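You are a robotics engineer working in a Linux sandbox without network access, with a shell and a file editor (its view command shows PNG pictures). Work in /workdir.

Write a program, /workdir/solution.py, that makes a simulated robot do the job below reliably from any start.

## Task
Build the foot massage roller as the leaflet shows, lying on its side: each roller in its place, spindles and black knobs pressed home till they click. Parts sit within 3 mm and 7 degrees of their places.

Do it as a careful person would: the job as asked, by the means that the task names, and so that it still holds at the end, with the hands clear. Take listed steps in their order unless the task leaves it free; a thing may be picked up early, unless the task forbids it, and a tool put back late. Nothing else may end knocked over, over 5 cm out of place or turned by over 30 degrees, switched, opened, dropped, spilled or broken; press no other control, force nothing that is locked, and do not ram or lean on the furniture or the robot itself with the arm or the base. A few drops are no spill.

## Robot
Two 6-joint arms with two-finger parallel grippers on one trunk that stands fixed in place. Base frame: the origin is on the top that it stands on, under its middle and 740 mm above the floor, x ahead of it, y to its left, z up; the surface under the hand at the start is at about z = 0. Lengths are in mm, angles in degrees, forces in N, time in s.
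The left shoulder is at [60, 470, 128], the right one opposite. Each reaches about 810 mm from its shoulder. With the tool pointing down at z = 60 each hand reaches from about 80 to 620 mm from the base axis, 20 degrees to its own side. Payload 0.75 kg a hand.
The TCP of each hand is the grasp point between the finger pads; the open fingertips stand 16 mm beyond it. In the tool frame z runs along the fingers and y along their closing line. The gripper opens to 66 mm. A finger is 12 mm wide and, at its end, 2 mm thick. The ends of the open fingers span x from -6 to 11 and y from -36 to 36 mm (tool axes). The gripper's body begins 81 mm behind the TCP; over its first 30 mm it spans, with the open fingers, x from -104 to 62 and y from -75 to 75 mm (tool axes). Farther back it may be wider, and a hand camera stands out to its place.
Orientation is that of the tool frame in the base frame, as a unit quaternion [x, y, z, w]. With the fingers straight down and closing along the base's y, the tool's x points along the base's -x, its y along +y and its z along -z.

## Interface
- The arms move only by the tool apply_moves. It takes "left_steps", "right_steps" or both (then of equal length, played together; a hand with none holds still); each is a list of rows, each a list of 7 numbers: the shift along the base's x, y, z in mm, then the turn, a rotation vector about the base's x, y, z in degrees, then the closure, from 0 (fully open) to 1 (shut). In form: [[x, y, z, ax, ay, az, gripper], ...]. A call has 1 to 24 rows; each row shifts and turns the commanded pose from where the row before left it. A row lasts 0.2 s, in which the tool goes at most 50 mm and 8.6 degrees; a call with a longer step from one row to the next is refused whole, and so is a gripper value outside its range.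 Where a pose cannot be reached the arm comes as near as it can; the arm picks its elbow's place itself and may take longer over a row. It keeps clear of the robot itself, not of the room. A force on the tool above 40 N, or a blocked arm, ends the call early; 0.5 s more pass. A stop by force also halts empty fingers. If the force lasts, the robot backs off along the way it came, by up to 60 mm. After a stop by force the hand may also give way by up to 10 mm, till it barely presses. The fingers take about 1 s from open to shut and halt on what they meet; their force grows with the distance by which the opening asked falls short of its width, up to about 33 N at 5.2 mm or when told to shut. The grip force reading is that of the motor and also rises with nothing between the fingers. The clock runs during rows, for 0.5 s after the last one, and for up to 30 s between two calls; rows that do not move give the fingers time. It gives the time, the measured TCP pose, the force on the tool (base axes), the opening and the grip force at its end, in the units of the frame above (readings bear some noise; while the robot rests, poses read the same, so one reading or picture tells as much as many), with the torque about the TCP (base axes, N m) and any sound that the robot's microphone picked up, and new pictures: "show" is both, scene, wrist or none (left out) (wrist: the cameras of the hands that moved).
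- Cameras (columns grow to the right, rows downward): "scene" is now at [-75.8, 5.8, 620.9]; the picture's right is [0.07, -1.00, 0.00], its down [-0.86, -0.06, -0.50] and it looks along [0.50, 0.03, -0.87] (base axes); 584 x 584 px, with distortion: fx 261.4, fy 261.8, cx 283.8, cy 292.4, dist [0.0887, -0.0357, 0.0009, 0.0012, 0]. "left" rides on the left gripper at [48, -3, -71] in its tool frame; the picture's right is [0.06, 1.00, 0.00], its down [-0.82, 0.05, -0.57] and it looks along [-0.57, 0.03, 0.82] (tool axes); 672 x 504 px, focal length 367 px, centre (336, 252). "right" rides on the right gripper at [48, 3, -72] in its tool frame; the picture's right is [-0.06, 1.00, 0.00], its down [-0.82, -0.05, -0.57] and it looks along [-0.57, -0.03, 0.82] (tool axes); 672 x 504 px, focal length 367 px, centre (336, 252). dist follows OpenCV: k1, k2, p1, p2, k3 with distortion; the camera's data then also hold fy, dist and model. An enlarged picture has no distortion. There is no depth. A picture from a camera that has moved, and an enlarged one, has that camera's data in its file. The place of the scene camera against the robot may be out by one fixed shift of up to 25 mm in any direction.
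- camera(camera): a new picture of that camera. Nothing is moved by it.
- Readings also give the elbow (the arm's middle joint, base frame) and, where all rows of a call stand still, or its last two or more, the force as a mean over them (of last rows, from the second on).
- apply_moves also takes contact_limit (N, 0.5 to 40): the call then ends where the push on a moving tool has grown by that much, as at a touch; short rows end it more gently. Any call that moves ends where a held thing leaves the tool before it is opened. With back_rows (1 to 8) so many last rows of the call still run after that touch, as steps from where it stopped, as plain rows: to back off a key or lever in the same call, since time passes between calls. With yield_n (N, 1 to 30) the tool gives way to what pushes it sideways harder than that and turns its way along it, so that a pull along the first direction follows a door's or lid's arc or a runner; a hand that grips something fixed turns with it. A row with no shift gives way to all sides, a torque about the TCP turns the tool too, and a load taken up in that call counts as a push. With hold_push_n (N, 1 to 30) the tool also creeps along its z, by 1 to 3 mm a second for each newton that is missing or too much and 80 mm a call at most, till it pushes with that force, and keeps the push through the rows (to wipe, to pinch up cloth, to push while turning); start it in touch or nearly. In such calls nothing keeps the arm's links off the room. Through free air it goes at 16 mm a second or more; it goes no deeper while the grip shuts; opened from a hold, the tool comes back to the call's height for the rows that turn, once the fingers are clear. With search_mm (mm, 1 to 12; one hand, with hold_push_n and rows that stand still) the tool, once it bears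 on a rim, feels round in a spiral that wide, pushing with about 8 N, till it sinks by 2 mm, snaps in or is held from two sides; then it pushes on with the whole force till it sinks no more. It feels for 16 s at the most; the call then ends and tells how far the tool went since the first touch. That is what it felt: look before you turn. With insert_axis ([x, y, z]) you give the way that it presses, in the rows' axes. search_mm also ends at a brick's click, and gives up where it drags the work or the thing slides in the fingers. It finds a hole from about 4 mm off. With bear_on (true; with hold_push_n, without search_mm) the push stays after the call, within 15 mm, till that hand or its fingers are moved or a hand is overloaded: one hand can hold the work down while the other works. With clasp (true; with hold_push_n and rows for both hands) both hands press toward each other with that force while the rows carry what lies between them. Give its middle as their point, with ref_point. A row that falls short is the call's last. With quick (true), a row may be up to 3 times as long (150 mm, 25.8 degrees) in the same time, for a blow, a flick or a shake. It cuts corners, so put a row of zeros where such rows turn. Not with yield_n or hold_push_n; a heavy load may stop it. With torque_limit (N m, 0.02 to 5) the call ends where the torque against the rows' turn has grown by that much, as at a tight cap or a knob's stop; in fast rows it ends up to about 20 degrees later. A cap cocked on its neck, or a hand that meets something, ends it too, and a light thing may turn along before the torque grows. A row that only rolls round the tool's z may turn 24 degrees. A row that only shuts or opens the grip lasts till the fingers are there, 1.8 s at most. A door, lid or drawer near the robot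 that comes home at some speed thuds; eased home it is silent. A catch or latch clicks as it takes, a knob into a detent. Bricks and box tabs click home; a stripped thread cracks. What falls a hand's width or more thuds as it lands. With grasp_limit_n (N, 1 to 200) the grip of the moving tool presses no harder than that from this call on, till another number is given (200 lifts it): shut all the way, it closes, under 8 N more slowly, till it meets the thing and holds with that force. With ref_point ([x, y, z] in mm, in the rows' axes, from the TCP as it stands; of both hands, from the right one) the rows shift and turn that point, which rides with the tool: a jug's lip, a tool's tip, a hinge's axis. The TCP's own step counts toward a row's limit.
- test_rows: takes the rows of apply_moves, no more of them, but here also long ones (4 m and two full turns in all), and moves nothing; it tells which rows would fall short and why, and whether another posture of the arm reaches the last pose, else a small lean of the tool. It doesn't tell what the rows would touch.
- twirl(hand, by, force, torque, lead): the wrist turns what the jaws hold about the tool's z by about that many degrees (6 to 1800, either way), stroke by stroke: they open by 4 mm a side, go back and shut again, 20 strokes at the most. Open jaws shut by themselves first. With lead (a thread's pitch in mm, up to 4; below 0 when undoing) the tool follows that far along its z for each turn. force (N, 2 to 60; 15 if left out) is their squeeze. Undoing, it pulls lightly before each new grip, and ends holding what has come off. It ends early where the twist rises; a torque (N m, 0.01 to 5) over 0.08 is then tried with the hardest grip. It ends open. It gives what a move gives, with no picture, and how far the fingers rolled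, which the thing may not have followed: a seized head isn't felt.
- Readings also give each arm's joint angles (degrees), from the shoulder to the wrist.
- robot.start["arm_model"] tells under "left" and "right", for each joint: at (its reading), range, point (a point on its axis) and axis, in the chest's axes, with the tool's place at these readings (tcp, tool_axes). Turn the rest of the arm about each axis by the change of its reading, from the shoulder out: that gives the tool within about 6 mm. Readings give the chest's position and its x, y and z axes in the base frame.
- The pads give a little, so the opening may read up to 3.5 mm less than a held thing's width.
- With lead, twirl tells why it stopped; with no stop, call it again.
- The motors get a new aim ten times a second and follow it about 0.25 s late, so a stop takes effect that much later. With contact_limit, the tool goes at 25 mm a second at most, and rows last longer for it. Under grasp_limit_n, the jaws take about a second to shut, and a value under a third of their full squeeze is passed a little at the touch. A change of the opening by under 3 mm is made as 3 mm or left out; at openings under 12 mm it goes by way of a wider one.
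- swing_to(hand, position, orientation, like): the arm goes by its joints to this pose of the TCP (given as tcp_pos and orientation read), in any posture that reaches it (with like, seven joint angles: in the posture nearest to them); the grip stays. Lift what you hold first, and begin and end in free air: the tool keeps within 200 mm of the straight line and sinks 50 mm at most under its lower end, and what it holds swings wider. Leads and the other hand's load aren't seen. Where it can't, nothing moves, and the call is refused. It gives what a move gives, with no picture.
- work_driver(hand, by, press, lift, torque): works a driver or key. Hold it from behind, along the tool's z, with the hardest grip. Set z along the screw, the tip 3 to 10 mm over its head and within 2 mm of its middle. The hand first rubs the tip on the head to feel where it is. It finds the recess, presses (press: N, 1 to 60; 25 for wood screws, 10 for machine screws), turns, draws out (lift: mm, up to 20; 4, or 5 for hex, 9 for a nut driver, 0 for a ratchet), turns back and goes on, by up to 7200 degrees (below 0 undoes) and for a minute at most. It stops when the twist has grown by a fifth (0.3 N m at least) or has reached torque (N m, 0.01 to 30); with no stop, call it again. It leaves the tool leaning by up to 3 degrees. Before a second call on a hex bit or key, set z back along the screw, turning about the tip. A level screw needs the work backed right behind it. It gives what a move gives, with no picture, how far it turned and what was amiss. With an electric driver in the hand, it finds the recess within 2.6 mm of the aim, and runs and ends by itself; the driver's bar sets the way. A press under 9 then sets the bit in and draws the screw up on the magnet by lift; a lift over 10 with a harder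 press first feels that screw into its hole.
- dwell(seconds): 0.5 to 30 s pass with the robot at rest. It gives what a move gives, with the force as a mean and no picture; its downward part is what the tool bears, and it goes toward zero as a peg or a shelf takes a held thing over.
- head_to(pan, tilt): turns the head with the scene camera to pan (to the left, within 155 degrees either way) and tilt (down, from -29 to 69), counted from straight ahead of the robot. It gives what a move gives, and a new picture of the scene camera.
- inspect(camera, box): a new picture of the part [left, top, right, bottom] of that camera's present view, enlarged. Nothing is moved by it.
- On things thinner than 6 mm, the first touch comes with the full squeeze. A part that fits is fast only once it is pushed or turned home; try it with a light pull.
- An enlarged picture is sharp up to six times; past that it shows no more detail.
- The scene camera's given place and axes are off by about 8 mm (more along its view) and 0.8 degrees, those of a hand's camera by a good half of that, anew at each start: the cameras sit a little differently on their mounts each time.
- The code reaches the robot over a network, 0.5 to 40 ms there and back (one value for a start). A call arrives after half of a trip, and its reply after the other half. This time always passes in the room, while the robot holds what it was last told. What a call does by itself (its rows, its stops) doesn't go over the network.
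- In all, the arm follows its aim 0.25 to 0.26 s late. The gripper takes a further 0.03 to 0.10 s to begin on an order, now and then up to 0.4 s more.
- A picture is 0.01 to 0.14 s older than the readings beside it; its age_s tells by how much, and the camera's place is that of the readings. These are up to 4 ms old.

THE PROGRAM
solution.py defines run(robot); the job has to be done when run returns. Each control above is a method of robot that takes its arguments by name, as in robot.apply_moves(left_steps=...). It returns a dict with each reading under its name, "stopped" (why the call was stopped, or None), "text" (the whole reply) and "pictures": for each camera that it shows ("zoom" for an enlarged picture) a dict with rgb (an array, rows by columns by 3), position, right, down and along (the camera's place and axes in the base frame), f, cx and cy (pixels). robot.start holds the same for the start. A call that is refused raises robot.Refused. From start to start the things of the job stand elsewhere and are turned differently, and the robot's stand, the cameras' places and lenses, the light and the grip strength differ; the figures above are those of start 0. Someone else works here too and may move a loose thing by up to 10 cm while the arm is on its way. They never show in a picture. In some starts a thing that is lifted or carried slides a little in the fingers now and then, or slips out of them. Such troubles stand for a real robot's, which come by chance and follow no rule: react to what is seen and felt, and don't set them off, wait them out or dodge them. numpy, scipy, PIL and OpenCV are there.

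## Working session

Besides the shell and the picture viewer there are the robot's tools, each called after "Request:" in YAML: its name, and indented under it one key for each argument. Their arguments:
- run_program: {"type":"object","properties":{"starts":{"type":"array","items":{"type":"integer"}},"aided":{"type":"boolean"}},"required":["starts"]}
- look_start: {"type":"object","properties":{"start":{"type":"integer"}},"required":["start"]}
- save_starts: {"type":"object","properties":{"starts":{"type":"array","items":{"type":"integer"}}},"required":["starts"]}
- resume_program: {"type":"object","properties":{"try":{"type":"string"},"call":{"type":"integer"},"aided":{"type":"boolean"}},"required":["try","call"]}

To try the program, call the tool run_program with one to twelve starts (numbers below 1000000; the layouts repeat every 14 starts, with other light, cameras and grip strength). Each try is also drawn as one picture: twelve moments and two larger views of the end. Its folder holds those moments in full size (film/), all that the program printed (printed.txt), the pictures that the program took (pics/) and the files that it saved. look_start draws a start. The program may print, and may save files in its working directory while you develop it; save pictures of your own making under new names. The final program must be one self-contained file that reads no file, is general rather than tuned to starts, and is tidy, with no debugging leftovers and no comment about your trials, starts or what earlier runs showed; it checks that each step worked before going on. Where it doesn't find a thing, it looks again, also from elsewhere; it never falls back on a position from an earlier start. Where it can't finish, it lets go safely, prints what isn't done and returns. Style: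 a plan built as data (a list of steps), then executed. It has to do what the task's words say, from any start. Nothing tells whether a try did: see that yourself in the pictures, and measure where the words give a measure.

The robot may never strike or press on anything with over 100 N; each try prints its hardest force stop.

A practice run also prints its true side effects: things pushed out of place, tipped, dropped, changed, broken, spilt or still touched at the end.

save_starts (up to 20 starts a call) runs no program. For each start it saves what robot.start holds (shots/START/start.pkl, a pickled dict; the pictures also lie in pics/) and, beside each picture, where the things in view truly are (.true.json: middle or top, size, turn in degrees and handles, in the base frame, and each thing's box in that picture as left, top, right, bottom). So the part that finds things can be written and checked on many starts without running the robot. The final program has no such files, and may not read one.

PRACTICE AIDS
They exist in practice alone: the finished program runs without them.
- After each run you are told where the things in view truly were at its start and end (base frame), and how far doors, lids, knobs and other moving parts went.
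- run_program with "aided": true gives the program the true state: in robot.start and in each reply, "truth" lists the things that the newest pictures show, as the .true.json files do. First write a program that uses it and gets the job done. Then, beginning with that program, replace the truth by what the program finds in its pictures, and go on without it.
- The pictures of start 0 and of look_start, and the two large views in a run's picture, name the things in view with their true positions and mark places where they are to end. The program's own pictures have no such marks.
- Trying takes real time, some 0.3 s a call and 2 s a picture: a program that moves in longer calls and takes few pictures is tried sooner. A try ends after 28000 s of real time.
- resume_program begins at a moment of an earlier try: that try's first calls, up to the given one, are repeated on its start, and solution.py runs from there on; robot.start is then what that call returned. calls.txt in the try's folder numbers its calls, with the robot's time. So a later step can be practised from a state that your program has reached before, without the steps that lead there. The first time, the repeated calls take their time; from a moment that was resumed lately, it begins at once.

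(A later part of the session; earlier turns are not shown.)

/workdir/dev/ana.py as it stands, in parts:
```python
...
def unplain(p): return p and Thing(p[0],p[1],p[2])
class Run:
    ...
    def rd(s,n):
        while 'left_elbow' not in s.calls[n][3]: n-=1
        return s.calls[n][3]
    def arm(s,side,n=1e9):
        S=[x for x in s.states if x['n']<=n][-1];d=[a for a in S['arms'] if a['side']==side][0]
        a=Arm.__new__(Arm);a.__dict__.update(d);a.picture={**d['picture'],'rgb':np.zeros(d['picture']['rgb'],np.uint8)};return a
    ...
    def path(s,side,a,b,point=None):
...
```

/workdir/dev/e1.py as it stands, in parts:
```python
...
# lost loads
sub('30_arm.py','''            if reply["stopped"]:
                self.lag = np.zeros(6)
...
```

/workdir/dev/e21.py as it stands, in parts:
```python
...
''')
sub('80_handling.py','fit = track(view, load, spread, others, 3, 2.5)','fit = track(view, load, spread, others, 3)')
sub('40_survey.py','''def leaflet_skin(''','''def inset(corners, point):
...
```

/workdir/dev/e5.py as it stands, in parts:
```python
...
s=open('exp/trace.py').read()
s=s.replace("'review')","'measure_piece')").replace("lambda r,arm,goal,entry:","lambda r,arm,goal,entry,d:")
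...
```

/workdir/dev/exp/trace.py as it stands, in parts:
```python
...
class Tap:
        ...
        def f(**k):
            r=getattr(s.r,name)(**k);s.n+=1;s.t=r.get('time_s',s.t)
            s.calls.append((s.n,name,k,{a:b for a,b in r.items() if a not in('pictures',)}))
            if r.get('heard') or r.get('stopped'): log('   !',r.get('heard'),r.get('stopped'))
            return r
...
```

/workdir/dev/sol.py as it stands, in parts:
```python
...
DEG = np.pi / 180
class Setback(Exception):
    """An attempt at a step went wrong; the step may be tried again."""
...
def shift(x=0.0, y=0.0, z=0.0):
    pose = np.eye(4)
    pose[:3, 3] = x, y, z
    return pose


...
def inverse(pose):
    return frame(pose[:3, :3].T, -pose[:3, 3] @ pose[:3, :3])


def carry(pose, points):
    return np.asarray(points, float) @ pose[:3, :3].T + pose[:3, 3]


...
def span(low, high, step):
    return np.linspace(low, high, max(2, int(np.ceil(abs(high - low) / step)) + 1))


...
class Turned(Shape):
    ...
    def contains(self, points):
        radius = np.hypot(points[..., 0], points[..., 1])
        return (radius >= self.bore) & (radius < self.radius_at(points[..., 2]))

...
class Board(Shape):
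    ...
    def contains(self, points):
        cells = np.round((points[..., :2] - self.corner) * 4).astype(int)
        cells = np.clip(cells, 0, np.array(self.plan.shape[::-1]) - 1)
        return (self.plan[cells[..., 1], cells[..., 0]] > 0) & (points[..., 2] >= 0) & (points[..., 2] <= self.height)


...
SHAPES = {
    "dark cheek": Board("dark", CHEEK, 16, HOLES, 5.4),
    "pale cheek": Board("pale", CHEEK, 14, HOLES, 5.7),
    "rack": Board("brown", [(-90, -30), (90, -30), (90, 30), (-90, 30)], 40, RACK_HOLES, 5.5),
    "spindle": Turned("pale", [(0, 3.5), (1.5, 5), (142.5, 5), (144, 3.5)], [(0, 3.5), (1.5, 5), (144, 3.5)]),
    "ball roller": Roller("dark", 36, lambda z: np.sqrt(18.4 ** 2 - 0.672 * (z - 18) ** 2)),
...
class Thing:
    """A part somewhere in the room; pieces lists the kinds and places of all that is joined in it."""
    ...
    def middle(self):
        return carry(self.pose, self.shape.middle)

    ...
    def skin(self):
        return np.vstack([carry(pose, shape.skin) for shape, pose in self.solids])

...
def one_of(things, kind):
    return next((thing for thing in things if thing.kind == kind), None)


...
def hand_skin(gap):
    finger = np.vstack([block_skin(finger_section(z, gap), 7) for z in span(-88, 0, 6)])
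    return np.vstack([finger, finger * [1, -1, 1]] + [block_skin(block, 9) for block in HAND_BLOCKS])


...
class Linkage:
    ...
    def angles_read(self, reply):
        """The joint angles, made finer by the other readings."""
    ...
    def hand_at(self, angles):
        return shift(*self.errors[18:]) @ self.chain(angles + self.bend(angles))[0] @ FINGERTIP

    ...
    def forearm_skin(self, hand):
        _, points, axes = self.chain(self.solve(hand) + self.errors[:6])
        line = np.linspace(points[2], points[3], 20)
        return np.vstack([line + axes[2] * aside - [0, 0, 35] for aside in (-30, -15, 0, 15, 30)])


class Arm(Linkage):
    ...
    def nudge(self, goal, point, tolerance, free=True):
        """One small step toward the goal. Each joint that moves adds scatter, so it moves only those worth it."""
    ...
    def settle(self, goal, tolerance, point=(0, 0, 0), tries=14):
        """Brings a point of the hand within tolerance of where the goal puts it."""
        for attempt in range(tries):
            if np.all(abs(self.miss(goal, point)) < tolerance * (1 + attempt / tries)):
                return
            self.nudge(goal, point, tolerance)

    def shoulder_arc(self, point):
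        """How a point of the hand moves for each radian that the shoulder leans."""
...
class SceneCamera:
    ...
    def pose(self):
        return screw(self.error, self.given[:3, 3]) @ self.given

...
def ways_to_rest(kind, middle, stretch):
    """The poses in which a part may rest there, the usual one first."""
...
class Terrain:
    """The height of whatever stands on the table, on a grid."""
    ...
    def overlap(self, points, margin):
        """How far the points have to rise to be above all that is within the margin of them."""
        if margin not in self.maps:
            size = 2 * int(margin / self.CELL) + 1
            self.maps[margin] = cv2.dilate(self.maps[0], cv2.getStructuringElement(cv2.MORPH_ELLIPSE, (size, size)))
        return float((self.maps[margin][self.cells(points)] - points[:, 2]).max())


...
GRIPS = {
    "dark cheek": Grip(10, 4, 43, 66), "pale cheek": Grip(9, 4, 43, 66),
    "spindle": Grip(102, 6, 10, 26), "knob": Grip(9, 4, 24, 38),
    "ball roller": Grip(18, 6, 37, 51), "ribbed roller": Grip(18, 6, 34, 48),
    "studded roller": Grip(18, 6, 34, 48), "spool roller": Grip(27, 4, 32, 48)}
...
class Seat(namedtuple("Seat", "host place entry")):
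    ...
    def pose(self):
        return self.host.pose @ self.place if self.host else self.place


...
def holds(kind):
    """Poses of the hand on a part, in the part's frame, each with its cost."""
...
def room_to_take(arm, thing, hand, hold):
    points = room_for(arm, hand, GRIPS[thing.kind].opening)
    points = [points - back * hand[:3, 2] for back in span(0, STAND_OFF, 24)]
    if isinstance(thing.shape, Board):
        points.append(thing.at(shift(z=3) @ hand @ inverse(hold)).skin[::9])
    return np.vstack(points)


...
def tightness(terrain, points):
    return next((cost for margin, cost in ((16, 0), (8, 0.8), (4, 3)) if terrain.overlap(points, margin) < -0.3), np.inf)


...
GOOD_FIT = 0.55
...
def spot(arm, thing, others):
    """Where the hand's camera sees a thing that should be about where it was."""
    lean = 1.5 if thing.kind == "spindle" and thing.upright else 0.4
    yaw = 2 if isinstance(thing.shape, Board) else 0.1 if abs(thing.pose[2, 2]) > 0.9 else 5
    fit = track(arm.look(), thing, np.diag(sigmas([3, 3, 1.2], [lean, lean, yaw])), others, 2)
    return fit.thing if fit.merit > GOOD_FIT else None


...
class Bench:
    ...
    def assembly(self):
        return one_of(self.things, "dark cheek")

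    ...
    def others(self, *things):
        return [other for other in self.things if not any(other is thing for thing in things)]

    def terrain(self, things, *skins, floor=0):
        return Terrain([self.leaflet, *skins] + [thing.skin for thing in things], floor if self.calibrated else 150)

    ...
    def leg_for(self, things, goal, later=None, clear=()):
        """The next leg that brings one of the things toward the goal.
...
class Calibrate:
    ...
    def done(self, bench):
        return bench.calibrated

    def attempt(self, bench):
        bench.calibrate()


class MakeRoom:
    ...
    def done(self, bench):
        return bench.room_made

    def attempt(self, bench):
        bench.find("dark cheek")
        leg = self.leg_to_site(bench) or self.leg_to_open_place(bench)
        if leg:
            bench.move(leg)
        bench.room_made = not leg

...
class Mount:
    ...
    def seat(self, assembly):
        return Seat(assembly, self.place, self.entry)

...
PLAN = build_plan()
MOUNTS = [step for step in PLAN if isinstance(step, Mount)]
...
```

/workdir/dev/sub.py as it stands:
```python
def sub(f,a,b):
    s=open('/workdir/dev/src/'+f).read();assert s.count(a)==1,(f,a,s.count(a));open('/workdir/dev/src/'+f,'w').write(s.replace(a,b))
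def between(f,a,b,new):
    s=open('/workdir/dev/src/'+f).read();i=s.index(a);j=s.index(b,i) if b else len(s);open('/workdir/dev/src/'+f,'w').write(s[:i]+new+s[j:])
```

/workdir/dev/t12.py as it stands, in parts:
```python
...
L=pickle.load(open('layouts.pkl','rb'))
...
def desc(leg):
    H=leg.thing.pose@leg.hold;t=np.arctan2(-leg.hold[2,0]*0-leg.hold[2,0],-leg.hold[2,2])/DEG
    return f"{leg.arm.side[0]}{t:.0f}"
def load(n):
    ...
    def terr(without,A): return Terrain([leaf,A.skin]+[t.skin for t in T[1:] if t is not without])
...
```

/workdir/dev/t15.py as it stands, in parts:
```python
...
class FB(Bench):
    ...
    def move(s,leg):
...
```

View /workdir/dev/m1.png

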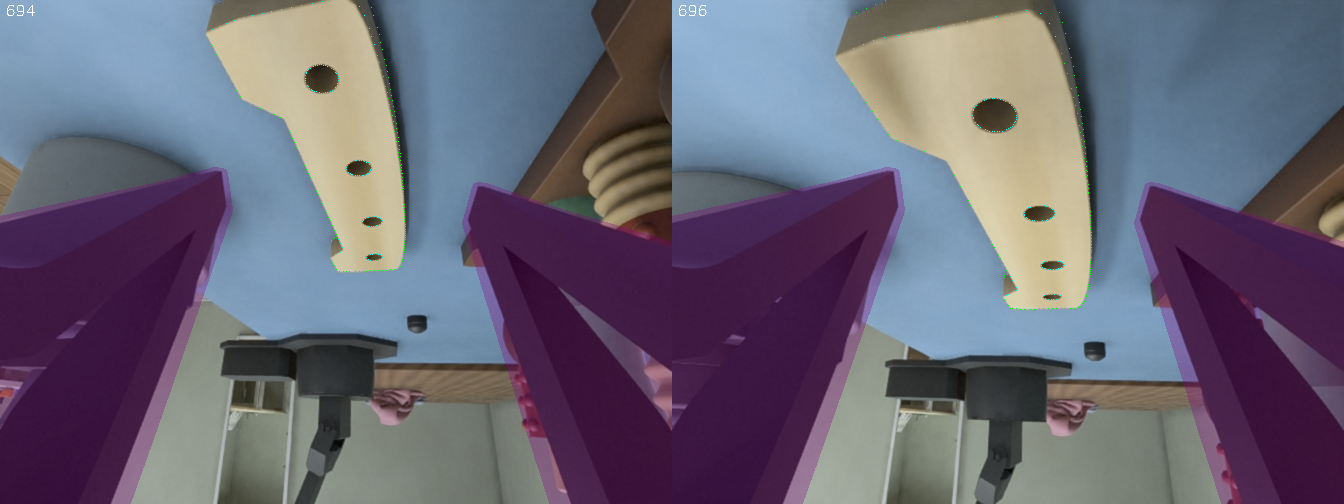

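```bash
cd /workdir/dev; cat src/50_routes.py src/70_planning.py; python3 -c "
from ana import *
np.set_printoptions(precision=1,suppress=True)
R=Run('044_start84');A=R.arm('left',695);q=A.angles_read(R.rd(700));H=A.hand_at(q);print(H.round(2))
S=[x for x in R.states if x['n']<=695][-1];T=[unplain(t) for t in S['things']]
P=carry(H,hand_skin(66.0));F=A.forearm_skin(H)
for t in T:
    K=t.skin[::5];d=np.linalg.norm(P[:,None]-K[None],axis=2);i,j=np.unravel_index(d.argmin(),d.shape)
    if d.min()<60: print(t.kind,d.min().round(1),P[i],K[j],hand_skin(66.0)[i])
r=np.hypot(P[:,0],P[:,1]);i=r.argmin();print('mast',r[i],P[i]);print('low',P[P[:,2].argmin()],F[F[:,2].argmin()])
for n in range(696,704): print(R.rd(n)['left_ft_force'],R.rd(n)['left_moment'])
"
```

```text
# ---------------------------------------------------------------- keeping clear of things

@functools.lru_cache(None)
def robot_body():
    """The heights of the robot's mast and its foot, and of the room that each shoulder needs."""
    x, y = np.indices(Terrain.SIZE) * Terrain.CELL + Terrain.CORNER[:, None, None]
    shoulder = np.sqrt((99 ** 2 - (x - 60) ** 2 - (abs(y) - 470) ** 2).clip(0))
    places = [(abs(x + 60) < 91) & (abs(y) < 31), np.hypot(x, y) < 52, shoulder > 0]
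    return np.select(places, [700, 60, 128 + shoulder], -np.inf).astype(np.float32)


WIDE, HEADROOM = 18, 18  # margins, sideways and upward, for a hand on its way
NARROW = 12, 6  # sideways margins for a hand that has got into a tight place


class Terrain:
    """The height of whatever stands on the table, on a grid."""
    CELL, CORNER, SIZE = 2.0, np.array([-450, -800]), (650, 800)

    def __init__(self, skins, floor=0.0):
        points = np.vstack(skins)
        self.maps = {0: np.maximum(robot_body(), floor)}
        np.maximum.at(self.maps[0], self.cells(points), points[:, 2].astype(np.float32))

    def cells(self, points):
        cells = np.round((points[..., :2] - self.CORNER) / self.CELL).astype(int)
        return cells[..., 0].clip(0, self.SIZE[0] - 1), cells[..., 1].clip(0, self.SIZE[1] - 1)

    def overlap(self, points, margin):
        """How far the points have to rise to be above all that is within the margin of them."""
        if margin not in self.maps:
            size = 2 * int(margin / self.CELL) + 1
            self.maps[margin] = cv2.dilate(self.maps[0], cv2.getStructuringElement(cv2.MORPH_ELLIPSE, (size, size)))
        return float((self.maps[margin][self.cells(points)] - points[:, 2]).max())


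def moving_skin(gap, load=None):
    """Points on the hand and what it holds, in the hand's frame."""
    return np.vstack([hand_skin(gap)] + ([load.skin[::5]] if load else []))


def rise_needed(arm, terrain, hand, skin, headroom, margin=WIDE):
    return max(0.0, terrain.overlap(np.vstack([carry(hand, skin), arm.forearm_skin(hand)]), margin) + headroom)


def route(arm, terrain, start, goal, skin, headroom=HEADROOM, margin=WIDE):
    """Poses from above the start to above the goal, over and round what is in the way."""
    first, last = arm.solve(start), arm.solve(goal)
    wrist = [0, 0, -WRIST_TO_TCP] - FINGERTIP[:3, 3]
    a, b = carry(start, wrist), carry(goal, wrist)
    length = np.linalg.norm(b - a)
    count = int(max(length / 22, abs(last - first)[3:].max() / (4 * DEG), abs(last - first)[[0, 5]].sum() / (6 * DEG))) + 2
    shares = np.linspace(0, 1, count)
    turned = [arm.chain(first + (last - first) * share + arm.errors[:6])[0][:3, :3] for share in shares]
    aside = unit(np.cross([0, 0, 1], b - a))
    slack = max(1.0, 0.3 - min(arm.leeway(start), arm.leeway(goal)))
    routes = []
    for bulge in (0, 0.15, -0.15, 0.3, -0.3):
        way = a + np.outer(shares, b - a) + np.outer(np.sin(np.pi * shares).clip(0) ** 0.7, aside * bulge * length)
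        hands = np.array([frame(rotation, place - rotation @ wrist) for rotation, place in zip(turned, way)])
        heights = np.array([hand[2, 3] + rise_needed(arm, terrain, hand, skin, headroom, margin) for hand in hands])
        heights = np.minimum(np.maximum.accumulate(heights), np.maximum.accumulate(heights[::-1])[::-1])
        hands[:, 2, 3] = (heights - 15 * abs(np.arange(count)[:, None] - np.arange(count))).max(1)
        cost = arm.strain(hands, slack).max() + hands[:, 2, 3].max() / 40 + 5 * abs(bulge)
        routes.append((cost, hands))
    cost, hands = min(routes, key=lambda option: option[0])
    return hands if np.isfinite(cost) else None


def travel(arm, terrain, goal, headroom=HEADROOM):
    """Goes straight up as far as needed, across, and straight down to the goal."""
    for margin in (WIDE, *NARROW):
        hands = route(arm, terrain, arm.hand, goal, moving_skin(arm.gap, arm.load), headroom, margin)
        if hands is not None:
            break
    else:
        raise Setback(f"the {arm.side} arm finds no way there")
    if hands[0, 2, 3] > arm.hand[2, 3] + 3:
        arm.line(hands[0], 12)
    arm.follow(hands[1:])
    if np.any(abs(arm.miss(hands[-1])) > sigmas(3, 2)):
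        arm.line(hands[-1])
    if hands[-1, 2, 3] > goal[2, 3] + 3:
        arm.line(goal, 12)


def park(arm, terrain):
    if np.any(abs(arm.miss(arm.berth)) > sigmas(25, 12)):
        travel(arm, terrain, arm.berth)


def go_to_look(arm, terrain, targets, gain, random, headroom=30):
    """Takes the hand's camera to where it gains most, of poses that look at the targets; tells whether it went."""
    lens, skin, options = arm.lens(), hand_skin(arm.gap), []
    for target in targets:
        bearing = np.arctan2(*(target - arm.shoulder)[1::-1]) / DEG
        hand = pointing(bearing + random.uniform(-130, 130), random.uniform(-15, 45))
        hand = shift(*(target - hand[:3, :3] @ [-0.3, 0, 1] * random.uniform(70, 260))) @ hand
        if arm.leeway(hand) > 3 and not rise_needed(arm, terrain, hand, skin, headroom):
            lens.pose = hand @ arm.camera_on_hand
            options.append((gain(arm, lens, hand) - 0.3 * arm.strain(hand), hand))
    for merit, hand in sorted(options, key=lambda option: -option[0]):
        if np.isfinite(merit) and route(arm, terrain, arm.hand, hand, skin, headroom) is not None:
            travel(arm, terrain, hand, headroom)
            return True
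    return False


def look_around(arms, terrain, things, kind, first_eye):
    """Looks for a part with the hands' cameras, above all where that eye could not see."""
    random, solids = np.random.default_rng(), [solid for thing in things for solid in thing.solids]
    places = grid(span(-60, 600, 20), span(-600, 600, 20), [12])
    unseen = 1 + 15.0 * rays_blocked(first_eye, places, solids)

    def in_sight(lens):
        seen = lens.shows(places) & (np.linalg.norm(places - lens.eye, axis=1) < 480)
        seen[seen] = ~rays_blocked(lens.eye, places[seen], solids)
        return seen

    for arm in arms:
        found = []
        for _ in range(5):
            targets = random.choice(places, 150, p=unseen / unseen.sum())
            if not found and go_to_look(arm, terrain, targets, lambda _, lens, __: unseen @ in_sight(lens) / 20, random):
                view = arm.look()
                unseen[in_sight(view)] *= 0.2
                table = open_table(view)[0] & ~view.hidden
                for thing in things:
                    cross_off(view, table, thing)
                found = find_things(view, table, [], Counter([kind]))
        park(arm, terrain)
        if found:
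            return found
    return []



# ---------------------------------------------------------------- choosing how to move a part

Grip = namedtuple("Grip", "height depth width opening")  # depth: how far the fingers reach past that height
GRIPS = {
    "dark cheek": Grip(10, 4, 43, 66), "pale cheek": Grip(9, 4, 43, 66),
    "spindle": Grip(102, 6, 10, 26), "knob": Grip(9, 4, 24, 38),
    "ball roller": Grip(18, 6, 37, 51), "ribbed roller": Grip(18, 6, 34, 48),
    "studded roller": Grip(18, 6, 34, 48), "spool roller": Grip(27, 4, 32, 48)}
PLAY = 9  # how much wider than a part the fingers open to leave it
STAND_OFF = 70  # how far from a part the hand stops to look at it
TIP_IN_VIEW = 26  # how far a held part may stand out sideways with its tip in the picture
RELAY_COST, LYING_COST = 6, 4  # of setting a part down on its way, and of leaving it on its side there

Leg = namedtuple("Leg", "arm thing grasp hold seat")  # grasp: the hand on the part before the fingers shut; hold: after


class Seat(namedtuple("Seat", "host place entry")):
    """A place for a part, on a host or on the table, and how far above it the part meets its guide."""

    @property
    def pose(self):
        return self.host.pose @ self.place if self.host else self.place


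@functools.lru_cache(None)
def holds(kind):
    """Poses of the hand on a part, in the part's frame, each with its cost."""
    grip, options = GRIPS[kind], []
    if isinstance(SHAPES[kind], Board):
        ways = [(x, 2.3, heading, grip.depth) for x in (0, 25, -25, 48, -48) for heading in (0, 180)]
    else:
        ways = [(0, 0, 0, depth) for depth in ([grip.depth, 1.5] if kind == "spindle" else [grip.depth])]
    tilts = [-50, -35, -20, 0, 10, 20, 30, 40, 48, 55, 61]
    tilts += [75, 90, -90] * isinstance(SHAPES[kind], Turned) + [105, 125, 145, 165] * (kind == "knob")
    for (x, y, heading, depth), tilt in itertools.product(ways, tilts):
        height = min(grip.height, max(45, TIP_IN_VIEW / np.sin(max(tilt, 1) * DEG)))
        hold = shift(x, y, height) @ pointing(heading, tilt) @ shift(z=depth)
        if not SHAPES[kind].contains(carry(shift(z=-3) @ hold, hand_skin(grip.opening))).any():
            options.append((hold, abs(x) / 20 + 2 * (depth < grip.depth) + 2.5 * (tilt < 0)))
    return options


def stances(thing, hold, skews=(0,)):
    """Poses that are as good as the part's own for a hand that holds it so, and their costs.

    A board that is taken askew turns straight as the fingers shut.
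    """
    if isinstance(thing.shape, Board):
        pivot = shift(*carry(hold, [0, 0, -9]))
        return np.array([thing.pose @ pivot @ turn("z", skew) @ inverse(pivot) for skew in skews]), np.abs(skews) / 5
    if abs(thing.pose[2, 2]) > 0.9:
        poses = [thing.pose @ turn("z", spin) for spin in range(0, 360, 10)]
    else:
        ends = [thing.pose] + [thing.pose @ shift(z=thing.shape.height) @ turn("y", 180)] * (thing.kind != "knob")
        closing = np.arctan2(hold[1, 1], hold[0, 1])
        poses = [pose @ turn("z", (np.arctan2(pose[2, 1], pose[2, 0]) - closing) / DEG + side)
                 for pose in ends for side in (90, -90)]
    return np.array(poses), np.zeros(len(poses))


def awkwardness(arm, hands, rise, back=0):
    """The cost of working in these poses, and of rising or backing off from them."""
    lean = np.arccos(np.clip(-hands[:, 2, 2], -1, 1)) / DEG
    strains = arm.strain(hands), arm.strain(shift(z=rise) @ hands, 1), arm.strain(hands @ shift(z=-back), 1)
    return np.where(lean < 66, (lean / 50) ** 2 + np.dot([0.6, 0.2, 0.2], strains), np.inf)


def room_for(arm, hand, gap):
    """Points on the hand and forearm, lowered the more, the farther they are from the fingertips."""
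    skin = hand_skin(gap)
    points = carry(hand, skin) - np.outer(np.linalg.norm(skin[:, ::2], axis=1), [0, 0, 0.04])
    return np.vstack([points, arm.forearm_skin(hand)])


def room_to_take(arm, thing, hand, hold):
    points = room_for(arm, hand, GRIPS[thing.kind].opening)
    points = [points - back * hand[:3, 2] for back in span(0, STAND_OFF, 24)]
    if isinstance(thing.shape, Board):
        points.append(thing.at(shift(z=3) @ hand @ inverse(hold)).skin[::9])
    return np.vstack(points)


def room_to_put(arm, load, hand, seat):
    points = room_for(arm, hand, GRIPS[load.kind].width + PLAY)
    return points if seat.host else np.vstack([points, carry(shift(z=3) @ hand, load.skin[::9])])


def tightness(terrain, points):
    return next((cost for margin, cost in ((16, 0), (8, 0.8), (4, 3)) if terrain.overlap(points, margin) < -0.3), np.inf)


def cheapest(costs, extra):
    """The least of costs[k] + extra(k), and its k; extra is slow and never below zero."""
    best = np.inf, 0
    for k in np.argsort(costs):
        if costs[k] >= best[0]:
            break
        best = min(best, (costs[k] + extra(k), k))
    return best


def way_to_take(arm, terrain, thing, hold):
    """The cost of taking the part by that hold, and the pose of the hand for it."""
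    poses, costs = stances(thing, hold, (0, 5, -5, 10, -10, 15, -15, 20, -20))
    hands = poses @ hold
    cost, k = cheapest(costs + awkwardness(arm, hands, 65, STAND_OFF),
                       lambda k: tightness(terrain, room_to_take(arm, thing, hands[k], hold)))
    return cost, hands[k]


def way_to_put(arm, terrain, load, seat):
    """The cost of seating a load, the pose of the hand for it, and how far short of it the hand has to let go.

    Only a roller may be let go short; it slides down its spindle by itself.
    """
    hold = inverse(load.pose)
    hands = stances(load.at(seat.pose), hold)[0] @ hold
    slides = np.zeros(len(hands))

    def extra(k):
        points = room_to_put(arm, load, hands[k], seat)
        if not (seat.host and isinstance(load.shape, Roller)):
            return tightness(terrain, points)
        slides[k] = max(0, terrain.overlap(points, 8) + 2)
        return slides[k] / 25 + max(0, slides[k] - 50) / 8 if slides[k] < seat.entry - 22 else np.inf

    cost, k = cheapest(awkwardness(arm, hands, seat.entry + 30), extra)
    return cost, hands[k], slides[k]


def hands_of(leg, terrain):
    """The load of a leg, and the poses of the hand at its start and at its end."""
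    load = leg.thing.at(inverse(leg.hold))
    return load, leg.thing.pose @ leg.grasp, way_to_put(leg.arm, terrain, load, leg.seat)[1]


def passable(leg, terrain):
    """Whether the arm finds a way from its berth to the part, on to its seat, and back."""
    load, start, end = hands_of(leg, terrain)
    arm, above = leg.arm, shift(z=leg.seat.entry + 20) @ end
    trips = (arm.berth, start @ shift(z=-STAND_OFF), None), (start, above, load), (above, arm.berth, None)
    return all(route(arm, terrain, a, b, moving_skin(GRIPS[load.kind].width, held)) is not None for a, b, held in trips)


class Choices:
    """The costs of moving one kind of part, for every arm and hold. Doubt shuffles near choices."""

    def __init__(self, arms, kind, doubt=0):
        self.kind, self.ways = kind, [(arm, hold) for arm in arms for hold, _ in holds(kind)]
        self.own_costs = np.tile([cost for _, cost in holds(kind)], len(arms))
        self.own_costs = self.own_costs + min(doubt, 3) * np.random.default_rng(doubt).random(len(self.ways))

    def taking(self, terrain, pose):
        return self.own_costs + [way_to_take(arm, terrain, Thing(self.kind, pose), hold)[0] for arm, hold in self.ways]

    def putting(self, terrain, seat):
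        return np.array([way_to_put(arm, terrain, Thing(self.kind, inverse(hold)), seat)[0] for arm, hold in self.ways])

    def first_passable(self, terrain, thing, seats, costs):
        """The cost and the leg of the cheapest move that can be made; costs has a row for each seat."""
        for index in np.argsort(costs, axis=None)[:40]:
            row, way = np.unravel_index(index, costs.shape)
            if np.isfinite(costs[row, way]):
                arm, hold = self.ways[way]
                leg = Leg(arm, thing, inverse(thing.pose) @ way_to_take(arm, terrain, thing, hold)[1], hold, seats[row])
                if passable(leg, terrain):
                    return costs[row, way], leg
        return np.inf, None

    def direct(self, terrain, thing, goal):
        costs = self.taking(terrain, thing.pose) + self.putting(terrain, goal)
        return self.first_passable(terrain, thing, [goal], costs[None])

    def by_relay(self, terrain, thing, goal, spots, later):
        """The first leg of a move by way of one or two of the spots; later is the terrain for the legs after it."""
        first = self.taking(terrain, thing.pose)
        if not spots or np.isinf(first).all():
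            return np.inf, None
        taking = np.array([self.taking(later, spot.pose) for spot in spots])
        putting = np.array([self.putting(terrain, spot) + LYING_COST * (spot.pose[2, 2] < 0.9) for spot in spots])
        to_go = (taking + self.putting(later, goal)).min(1)
        to_go = np.minimum(to_go, RELAY_COST + (taking[:, None] + putting + to_go[:, None]).min((1, 2)))
        return self.first_passable(terrain, thing, spots, first + putting + to_go[:, None] + RELAY_COST)


def free_spots(kind, rack, terrain, corners, seed=0):
    """Seats where a part of that kind may be set aside, some in each strip of the table."""
    random, spots = np.random.default_rng(seed), []

    def somewhere(y):
        rests = ways_to_rest(kind, random.uniform((130, y - 95), (380, y + 95)), random.uniform(0, 360))
        return rests[1] if kind in SMALL_PARTS and kind != "spindle" and random.random() < 0.3 else rests[0]

    def free(pose):
        return inset(corners, pose[:3, 3]) > 110 and terrain.overlap(carry(pose, SHAPES[kind].skin[::23]) * [1, 1, 0], 22) < 1

    if kind == "spindle" and rack:
        spots = [Seat(rack, slot, SHAPES["rack"].height - slot[2, 3]) for slot in RACK_SLOTS
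                 if terrain.overlap(carry(rack.pose @ slot, [[0, 0, 50]]), 4) < 0]
    for y in (-285, -95, 95, 285):
        poses = filter(free, (somewhere(y) for _ in range(2000)))
        spots += [Seat(None, pose, 0) for pose in itertools.islice(poses, 9)]
    return spots
[[  0.1   1.   -0.1 138.6]
 [  0.8  -0.2  -0.5  43.7]
 [ -0.5   0.   -0.8  17. ]
 [  0.    0.    0.    1. ]]
dark cheek 8.7 [223.6  84.8 104.3] [232.   83.1 105.9] [   0.8   77.  -103. ]
pale cheek 9.2 [106.8  53.8  14.2] [115.9  52.   13.4] [  5.3 -33.    0. ]
mast 100.78714393525767 [82.9 57.4 69.7]
low [104.9  54.1  14.2] [127.9 141.2 167.9]
[-1.3, 7.5, 1.7] [0.13, 0.07, -0.04]
[0.7, 8.2, 14.6] [0.25, 0.55, -0.13]
[-1.0, 7.1, 20.7] [0.15, 0.51, -0.03]
[4.8, -0.4, 28.2] [0.42, 0.96, -0.41]
[2.7, 2.2, 31.7] [0.29, 1.07, -0.22]
[3.7, 0.1, 37.4] [0.48, 1.4, -0.38]
[0.7, 9.1, 37.0] [0.03, 1.24, 0.14]
[0.6, -0.9, 0.1] [0.0, 0.24, -0.01]
```

```bash
cd /workdir/dev; cat ../runs/04*/trace.txt | grep "settled" | sed 's/.*F//' | sort -n | (head -3; echo; tail -8) | tr '\n' ' '; cat ../runs/04*/trace.txt | grep "settled" | sed 's/.*F//' | sort -n | tail -12 | tr '\n' ' '; echo; grep -v "settled\|dip \|wiggle" ../runs/044_start90/trace.txt | grep -B8 -A10 "slipped" | cut -c1-170;  grep -v "settled\|dip \|wiggle" ../runs/044_start90/trace.txt | grep "survey\|STEP" | tail -22 | cut -c1-120; cat t30.py
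```

```text
-6.1 -6.1 -6.1  10.8 11.5 11.9 12.0 12.9 12.9 13.5 18.2 9.9 10.0 10.1 10.3 10.8 11.5 11.9 12.0 12.9 12.9 13.5 18.2 
 374   547     measure_piece ball roller e0.78 c0.87 s1.00 d[ 0.2 -0.2 -0. ][ 0.   0.1 -0. ]
 374   547   survey 17 missing {} lying [] cheek [272.2  46.5  -0.1] pieces 5
 374   547 STEP the ribbed roller of layer 1 on spindle 2 (cpu 58 mem 237)
 374   547   move ribbed roller [181.2 199.3  18. ] left tilt0 J[-64.9   2.2 128.2  -2.6  49.4  -2.9] -> dark cheek [279.   71.1  15.9]
 377   553     spot ribbed roller e0.69 c0.91 s1.00 d[-0.6 -0.4  0. ][0.2 0.  0. ]
 380   556     spot ribbed roller e0.73 c0.94 s1.00 d[-0.2  0.9  0.4][0.2 0.  0. ]
 384   561    took gap 31.6
 386   565    ! None stopped in row 7 (left hand): the held thing left the tool; the commanded pose is now the measured one
 386   565   SETBACK the ribbed roller slipped out of the fingers
 390   569     measure_piece ribbed roller e0.11 c0.00 s1.00 d[-1.7 -0.3 -0.4][ 0.  -0.1  0. ]
 390   569   survey 16 missing {'ribbed roller': 1} lying [] cheek [272.2  46.5  -0.1] pieces 5
 390   569 STEP the ribbed roller of layer 1 on spindle 2 (cpu 60 mem 237)
 425   649   look_around ribbed roller [(array([227.8,  70.3,  17. ]), np.False_)]
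 425   649   move ribbed roller [ 236.5 -139.2   18. ] right tilt20 J[  50.4   15.3  112.3   27.    57.4 -110.4] -> dark cheek [279.   71.1  15.9]
 430   659     spot ribbed roller e0.75 c0.93 s1.00 d[ 0.2 -0.   0.6][-0.1 -0.2  0. ]
 433   663     spot ribbed roller e0.72 c0.95 s1.00 d[ 0.  -0.4 -0.5][-0.1 -0.1  0. ]
 437   668    took gap 30.4
 442   677     measure_load ribbed roller e0.70 c0.87 s0.70 d[ 0.2  1.  -3.6][-1.7  0.5  0. ]
 442   677     measure_host dark cheek e0.68 c0.80 s0.77 d[-0.  -1.   0.1][-0.1 -0.1  0.1]
 532   803   survey 14 missing {} lying ['ribbed roller'] cheek [269.8  42.8  -0.1] pieces 8
 532   803 STEP the ribbed roller of layer 2 on spindle 1 (cpu 70 mem 237)
 569   853   survey 13 missing {} lying ['ribbed roller'] cheek [269.7  42.8  -0.1] pieces 9
 569   853 STEP the studded roller of layer 2 on spindle 2 (cpu 72 mem 237)
 605   898   survey 12 missing {} lying ['ribbed roller'] cheek [270.   44.2  -0.1] pieces 10
 605   898 STEP the spool roller of layer 2 on spindle 3 (cpu 74 mem 237)
 635   939   survey 11 missing {} lying ['ribbed roller'] cheek [269.2  44.6  -0.1] pieces 11
 635   939 STEP the ball roller of layer 2 on spindle 4 (cpu 76 mem 239)
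 677   991   survey 10 missing {} lying ['ribbed roller'] cheek [268.6  43.6  -0.1] pieces 12
 677   991 STEP the ball roller of layer 3 on spindle 1 (cpu 78 mem 239)
 714  1042   survey 9 missing {} lying ['ribbed roller'] cheek [268.6  43.4  -0.1] pieces 13
 714  1042 STEP the ribbed roller of layer 3 on spindle 2 (cpu 80 mem 239)
 717  1042   survey 9 missing {} lying ['ribbed roller'] cheek [268.5  43.4  -0.1] pieces 13
 717  1042 STEP the ribbed roller of layer 3 on spindle 2 (cpu 81 mem 239)
 720  1042   survey 9 missing {} lying ['ribbed roller'] cheek [268.6  43.4  -0.1] pieces 13
 720  1042 STEP the ribbed roller of layer 3 on spindle 2 (cpu 82 mem 239)
 723  1042   survey 9 missing {} lying ['ribbed roller'] cheek [268.5  43.4  -0.1] pieces 13
 723  1042 STEP the ribbed roller of layer 3 on spindle 2 (cpu 83 mem 239)
 726  1042   survey 9 missing {} lying ['ribbed roller'] cheek [268.5  43.3  -0.2] pieces 13
 726  1042 STEP the ribbed roller of layer 3 on spindle 2 (cpu 84 mem 239)
 729  1042   survey 9 missing {} lying ['ribbed roller'] cheek [268.6  43.3  -0.2] pieces 13
 729  1042 STEP the ribbed roller of layer 3 on spindle 2 (cpu 84 mem 239)
from t15 import *
import t15
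kind,stage,N=sys.argv[1],int(sys.argv[2]),int(sys.argv[3]);rnd=np.random.default_rng(int(sys.argv[4]) if len(sys.argv)>4 else 0)
for trial in range(N):
    B=t15.B=FB(rnd.choice([0,1,3,5,6,7,8,9,12]));B.room_made=True
    for st in MOUNTS[:stage]:
        B.things=B.others(one_of(B.things,st.kind))
    B.pieces=[(s.kind,s.place) for s in MOUNTS[:stage]]
    step=MOUNTS[stage];assert step.kind==kind,step.kind
    B.things=[t for t in B.things if t.kind!=kind];terr=B.terrain(B.things)
    while 1:
        rests=ways_to_rest(kind,rnd.uniform((100,-300),(380,300)),rnd.uniform(0,360));pose=rests[rnd.integers(1,len(rests))] if len(rests)>1 else rests[0]
        if terr.overlap(carry(pose,SHAPES[kind].skin[::5])*[1,1,0],2)<1:break
    th=Thing(kind,pose);B.things.append(th);t0=time.time();gap=min(np.linalg.norm(t.skin[::9,None,:2]-th.skin[None,::19,:2],axis=2).min() for t in B.others(th));o=[]
    try:
        for k in range(4):
            leg=B.leg_for([t for t in B.things if t.kind==kind],step.seat(B.assembly));B.out=[];B.move(leg);o+=B.out or [desc(leg)]
            if step.done(B):break
    except Setback as e:o.append('FAIL')
    print(th.middle[:2].round(),f"up{pose[2,2]:.0f} dir{np.arctan2(pose[1,2],pose[0,2])/DEG:.0f} gap{gap:.0f} {time.time()-t0:.0f}s",*o,flush=True)
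```

View /workdir/runs/044_start90/film.png

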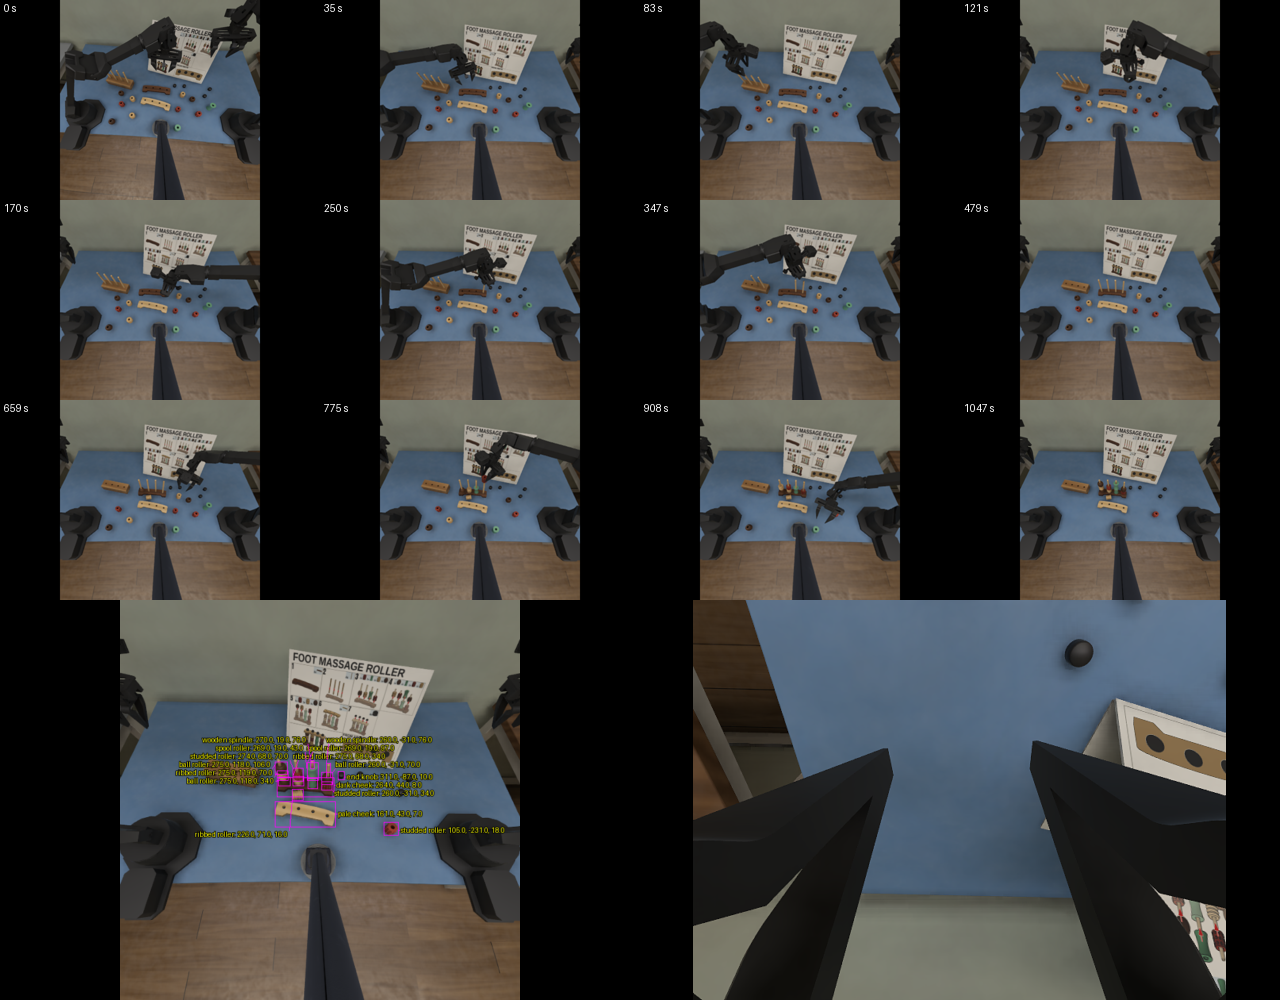

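```bash
cd /workdir/runs; grep -H "SETBACK.*slipped" */trace.txt | cut -c1-100; ls -d 03[0-9]_* 04*_* | wc -l; cd ../dev; cat t15.py
```

```text
040_start54/trace.txt:  84   196   SETBACK the pale cheek slipped out of the fingers
042_start56/trace.txt:  82   202   SETBACK the pale cheek slipped out of the fingers
043_start81/trace.txt: 781  1154   SETBACK the pale cheek slipped out of the fingers
044_start90/trace.txt: 386   565   SETBACK the ribbed roller slipped out of the fingers
69
from t12 import *
import sol
class FB(Bench):
    def __init__(s,n):
        st,s.things,s.leaflet,s.corners=load(n);s.arms=[Linkage(x,st) for x in('left','right')];s.calibrated=True;s.room_made=False;s.doubt=0;s.out=[];s.latest=None
        s.stock=Counter(t.kind for t in s.things)
        for a in s.arms: a.load=None;a.clicks=0
    def survey(s): pass
    def move(s,leg):
        th=leg.thing;terr=s.terrain(s.others(th));c1=way_to_take(leg.arm,terr,th,leg.hold)[0];c2,h,sl=way_to_put(leg.arm,terr,th.at(inverse(leg.hold)),leg.seat)
        sk=abs(twist_between(leg.hold,leg.grasp)[5]/DEG) if 'cheek' in th.kind else 0
        d=f"{th.kind[:4]}:{desc(leg)}"+(f"s{sk:.0f}" if sk>1 else '')+f"/{c1+c2:.0f}"+(f"v{sl:.0f}" if sl>45 else '')
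        s.things=s.others(th)
        if leg.seat.host and leg.seat.host.kind=='dark cheek':
            s.pieces=s.pieces+[(th.kind,leg.seat.place)]
            if c1+c2>3 or sl>45 or 'pale' in d: s.out.append(d)
        else: s.things.append(th.at(leg.seat.pose));s.out.append(f"[{d} {th.middle[0]:.0f},{th.middle[1]:.0f}>{leg.seat.pose[0,3]:.0f},{leg.seat.pose[1,3]:.0f}]")
def fp(arms,terrain,A,o):
    sh,pl=A.solids[-1];top=carry(pl,[0,0,sh.height]);c,h,e=min((way_to_press(a,terrain,top) for a in arms),key=lambda w:w[0])
    if c>1.5:B.out.append(f"press{np.arccos(-h[2,2])/DEG:.0f}/{c:.1f}")
sol.press=fp
if __name__=='__main__':
  for n in map(int,sys.argv[1:]):
    t0=time.time();B=FB(n);A=B.assembly;y=np.arctan2(A.pose[1,0],A.pose[0,0])/DEG;carry_out(B,KeyError);print(n,f"{time.time()-t0:.0f}s ({A.pose[0,3]:.0f},{A.pose[1,3]:.0f},{y:.0f})",len(B.pieces),' '.join(B.out),flush=True)
```

```bash
cd /workdir/dev; cat > e24.py <<'E'
from sub import *
sub('80_handling.py','''    return fit.thing if fit.merit > GOOD_FIT else None
''','''    racked = thing.kind == "spindle" and thing.upright  # it has the colour of the rack behind it
    return fit.thing if fit.merit > GOOD_FIT or (racked and fit.edges > 0.45) else None
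''')
sub('80_handling.py','''    lean = 1.5 if thing.kind == "spindle" and thing.upright else 0.4
''','''    racked = thing.kind == "spindle" and thing.upright  # it may lean, and has the colour of the rack behind it
    lean = 1.5 if racked else 0.4
''')
sub('80_handling.py','''    racked = thing.kind == "spindle" and thing.upright  # it has the colour of the rack behind it
''','')
sub('30_arm.py','''                return
            self.nudge(goal, point, tolerance)
''','''                return
            if self.push > 22:
                raise Setback(f"the {self.side} hand has landed on something")
            self.nudge(goal, point, tolerance)
''')
sub('70_planning.py','''def way_to_take(arm, terrain, thing, hold):''','''def snags(thing, hand):
    """Whether the open fingers would land on a board as they come in."""
    if not isinstance(thing.shape, Board):
        return False
    fingers = hand_skin(GRIPS[thing.kind].opening - 7)
    swept = fingers[fingers[:, 2] > -30] - np.multiply.outer(span(0, 30, 5), [[0, 0, 1]])
    return thing.shape.contains(carry(inverse(thing.pose) @ shift(z=-2) @ hand, swept)).any()


def way_to_take(arm, terrain, thing, hold):''')
sub('70_planning.py','''                       lambda k: tightness(terrain, room_to_take(arm, thing, hands[k], hold)))''','''                       lambda k: np.inf if snags(thing, hands[k])
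                       else tightness(terrain, room_to_take(arm, thing, hands[k], hold)))''')
E
cp sol.py sol_old.py; (python3 t15.py 0 1 2 3 4 5 6 7 8 9 10 11 12 13 > plan_old.txt 2>&1 &) ; sleep 5; python3 e24.py; python3 build.py; timeout 560 python3 t15.py 0 1 2 3 4 5 6 7 8 9 10 11 12 13 > plan_new.txt; sleep 5; paste -d'\n' plan_old.txt plan_new.txt | cut -c1-260
```

```text
2112 lines
0 34s (245,7,-96) 20 stud:r55/4 pale:l30s20/8
0 34s (245,7,-96) 20 stud:r55/4 pale:l30s20/8
1 68s (237,-6,-96) 20 [pale:l48s15/11 101,16>360,32] stud:r48/3 pale:l10/0
1 69s (237,-6,-96) 20 [pale:l48s15/11 101,16>360,32] stud:r48/3 pale:l10/0
2 52s (201,14,-83) 20 [pale:r40s20/9 110,42>344,-374] ball:l40/3 pale:r10/0
2 53s (201,14,-83) 20 [pale:r40s20/9 110,42>344,-374] ball:l40/3 pale:r10/0
3 48s (238,11,-101) 20 [pale:r40s20/9 111,-9>334,-363] spoo:r48/4 pale:r10/1
3 49s (238,11,-101) 20 [pale:r40s20/9 111,-9>334,-363] spoo:r48/4 pale:r10/1
4 127s (120,23,92) 20 [pale:r0/0 288,-45>291,-172] [dark:l30s20/9 120,23>265,0] [ribb:r0/0 191,-51>284,-307] pale:r10/1
4 128s (120,23,92) 20 [pale:r0/0 288,-45>291,-172] [dark:l30s20/9 120,23>265,0] [ribb:r0/0 191,-51>284,-307] pale:r10/1
5 45s (228,-5,-79) 20 [pale:r48s10/12 105,-75>368,-356] ribb:l10/2v45 ribb:l40/3 pale:r10/0
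5 47s (228,-5,-79) 20 [pale:r48s10/12 105,-75>368,-356] ribb:l10/2v45 ribb:l40/3 pale:r10/0
6 32s (271,44,-93) 20 spoo:r48/5 pale:l10/2
6 32s (271,44,-93) 20 spoo:r48/5 pale:l10/2
7 50s (212,0,-81) 20 [pale:l40s20/9 104,18>367,-37] spoo:r40/6v52 spoo:r40/3 pale:r10/1
7 49s (212,0,-81) 20 [pale:l40s20/9 104,18>367,-37] spoo:r40/6v52 spoo:r40/3 pale:r10/1
8 49s (272,9,-86) 20 [knob:l10/0 202,-49>375,109] spoo:r30/3 pale:r30s15/6
8 49s (272,9,-86) 20 [knob:l10/0 202,-49>375,109] spoo:r30/3 pale:r30s15/6
9 53s (231,16,-85) 20 [pale:r40s20/11 106,-20>363,-358] ribb:l10/2v45 spoo:r20/3 stud:r20/3 ball:l48/4 pale:r10/0
```

```bash
cd /workdir/dev; cat > t46.py <<'E'
from ana import *
np.set_printoptions(precision=1,suppress=True)
R=Run('044_start84');A=R.arm('left',695);f=[f for f in R.fits if f['n']==696][0];T=unplain(f['fit'])
for n in (695,697):
    H=A.hand_at(A.angles_read(R.rd(n)));L=inverse(T.pose)@H;print(n,L[:3,3],L[:3,1].round(2),L[:3,2].round(2),carry(L,[[0,33,0],[0,-33,0]]).tolist())
S=[x for x in R.states if x['n']<=695][-1];things=[unplain(t) for t in S['things']];terr=Terrain([t.skin for t in things if t.kind!='pale cheek'])
for h,c in holds('pale cheek'):
    if abs(np.degrees(np.arccos(-h[2,2]))-30)<1:
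        c,H=way_to_take(A,terr,T,h)
        if np.isfinite(c): L=inverse(T.pose)@H;print(c,h[:3,3],L[:3,3],L[:3,1].round(2),snags(T,H))
print(np.cumsum(np.array(R.calls[697][2]['left_steps'])[:,:6],0))
E
python3 t46.py
```

```text
695 [-63.    5.5  32.3] [ 0.3  1.  -0. ] [ 0.5 -0.1 -0.9] [[-54.54260589561995, 37.34824146601093, 32.183511230450826], [-71.48727260773205, -26.438799160102377, 32.486361322102134]]
697 [-41.8   3.   18. ] [0.2 1.  0. ] [ 0.5 -0.1 -0.8] [[-33.64341722818204, 34.999297913516614, 18.083510799524095], [-49.91313220777851, -28.963466630109625, 17.836273222834254]]
9.593665672389262 [2.  2.3 5.5] [1.7 0.8 5.5] [0.3 0.9 0. ] False
[[ -1.3  -5.   -8.2  -0.1   0.   -0.1]
 [ -2.7 -10.2 -16.3  -0.2   0.   -0.2]
 [ -4.  -15.4 -24.4  -0.3  -0.   -0.3]
 [ -4.  -15.4 -24.4  -0.3  -0.   -0.3]]
```

```bash
cd /workdir/dev; cat > t47.py <<'E'
from t15 import *
import t15,pickle,os
from multiprocessing import Pool
def staged(n):
    f=f'staged{n}.pkl'
    if not os.path.exists(f):
        B=t15.B=FB(n)
        while not B.room_made: PLAN[1].attempt(B)
        pickle.dump([(t.kind,t.pose) for t in B.things],open(f,'wb'))
    B=t15.B=FB(n);B.things=[Thing(*p) for p in pickle.load(open(f,'rb'))];B.room_made=True;return B
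def case(seed,near=60):
    rnd=np.random.default_rng(seed);B=staged(rnd.choice([0,1,3,5,6,7,8,9,12]));stage=rnd.integers(0,20)
    for st in MOUNTS[:stage+1]: B.things=B.others(one_of(B.things,st.kind))
    B.pieces=[(s.kind,s.place) for s in MOUNTS[:stage]];step=MOUNTS[stage];kind=step.kind;terr=B.terrain(B.things);A=B.terrain([B.assembly])
    while 1:
        rests=ways_to_rest(kind,rnd.uniform((100,-300),(380,300)),rnd.uniform(0,360));pose=rests[rnd.integers(0,len(rests))]
        foot=carry(pose,SHAPES[kind].skin[::5])*[1,1,0];gap=np.linalg.norm(B.assembly.skin[::29,None,:2]-foot[None,::9,:2],axis=2).min()
        if terr.overlap(foot,0)<1 and gap<near:break
    th=Thing(kind,pose);B.things.append(th);return B,step,th,gap,stage
def one(seed):
    B,step,th,gap,stage=case(seed);t0=time.time();o=[];L=inverse(B.assembly.pose)@th.pose@shift(*th.shape.middle)
    try:
        for k in range(4):
            cur=[t for t in B.things if t.kind==th.kind][-1]
            leg=B.leg_for([cur],step.seat(B.assembly));B.out=[];B.move(leg);o+=B.out or [desc(leg)]
            if step.done(B):break
    except Setback as e:o.append('FAIL')
    return f"{seed} st{stage} {th.kind[:6]} {th.middle[:2].round()} rel{L[:2,3].round()} up{th.pose[2,2]:.0f} dir{np.arctan2(L[1,2],L[0,2])/DEG:.0f} gap{gap:.0f} {time.time()-t0:.0f}s "+' '.join(o)
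if __name__=='__main__':
    seeds=[int(a) for a in sys.argv[1:]] if len(sys.argv)>3 else range(int(sys.argv[1]),int(sys.argv[2]))
    with Pool(2) as p:
        for l in p.imap(one,seeds): print(l,flush=True)
E
export OMP_NUM_THREADS=1; python3 -c "
from t47 import *
with Pool(2) as p: p.map(lambda_:=None or staged,[0,1,3,5,6,7,8,9,12])" 2>&1 | tail -1; ls staged*; nohup python3 t47.py 0 50 > drop0.txt 2>&1 &
```

```text
staged0.pkl
staged1.pkl
staged12.pkl
staged3.pkl
staged5.pkl
staged6.pkl
staged7.pkl
staged8.pkl
staged9.pkl
```

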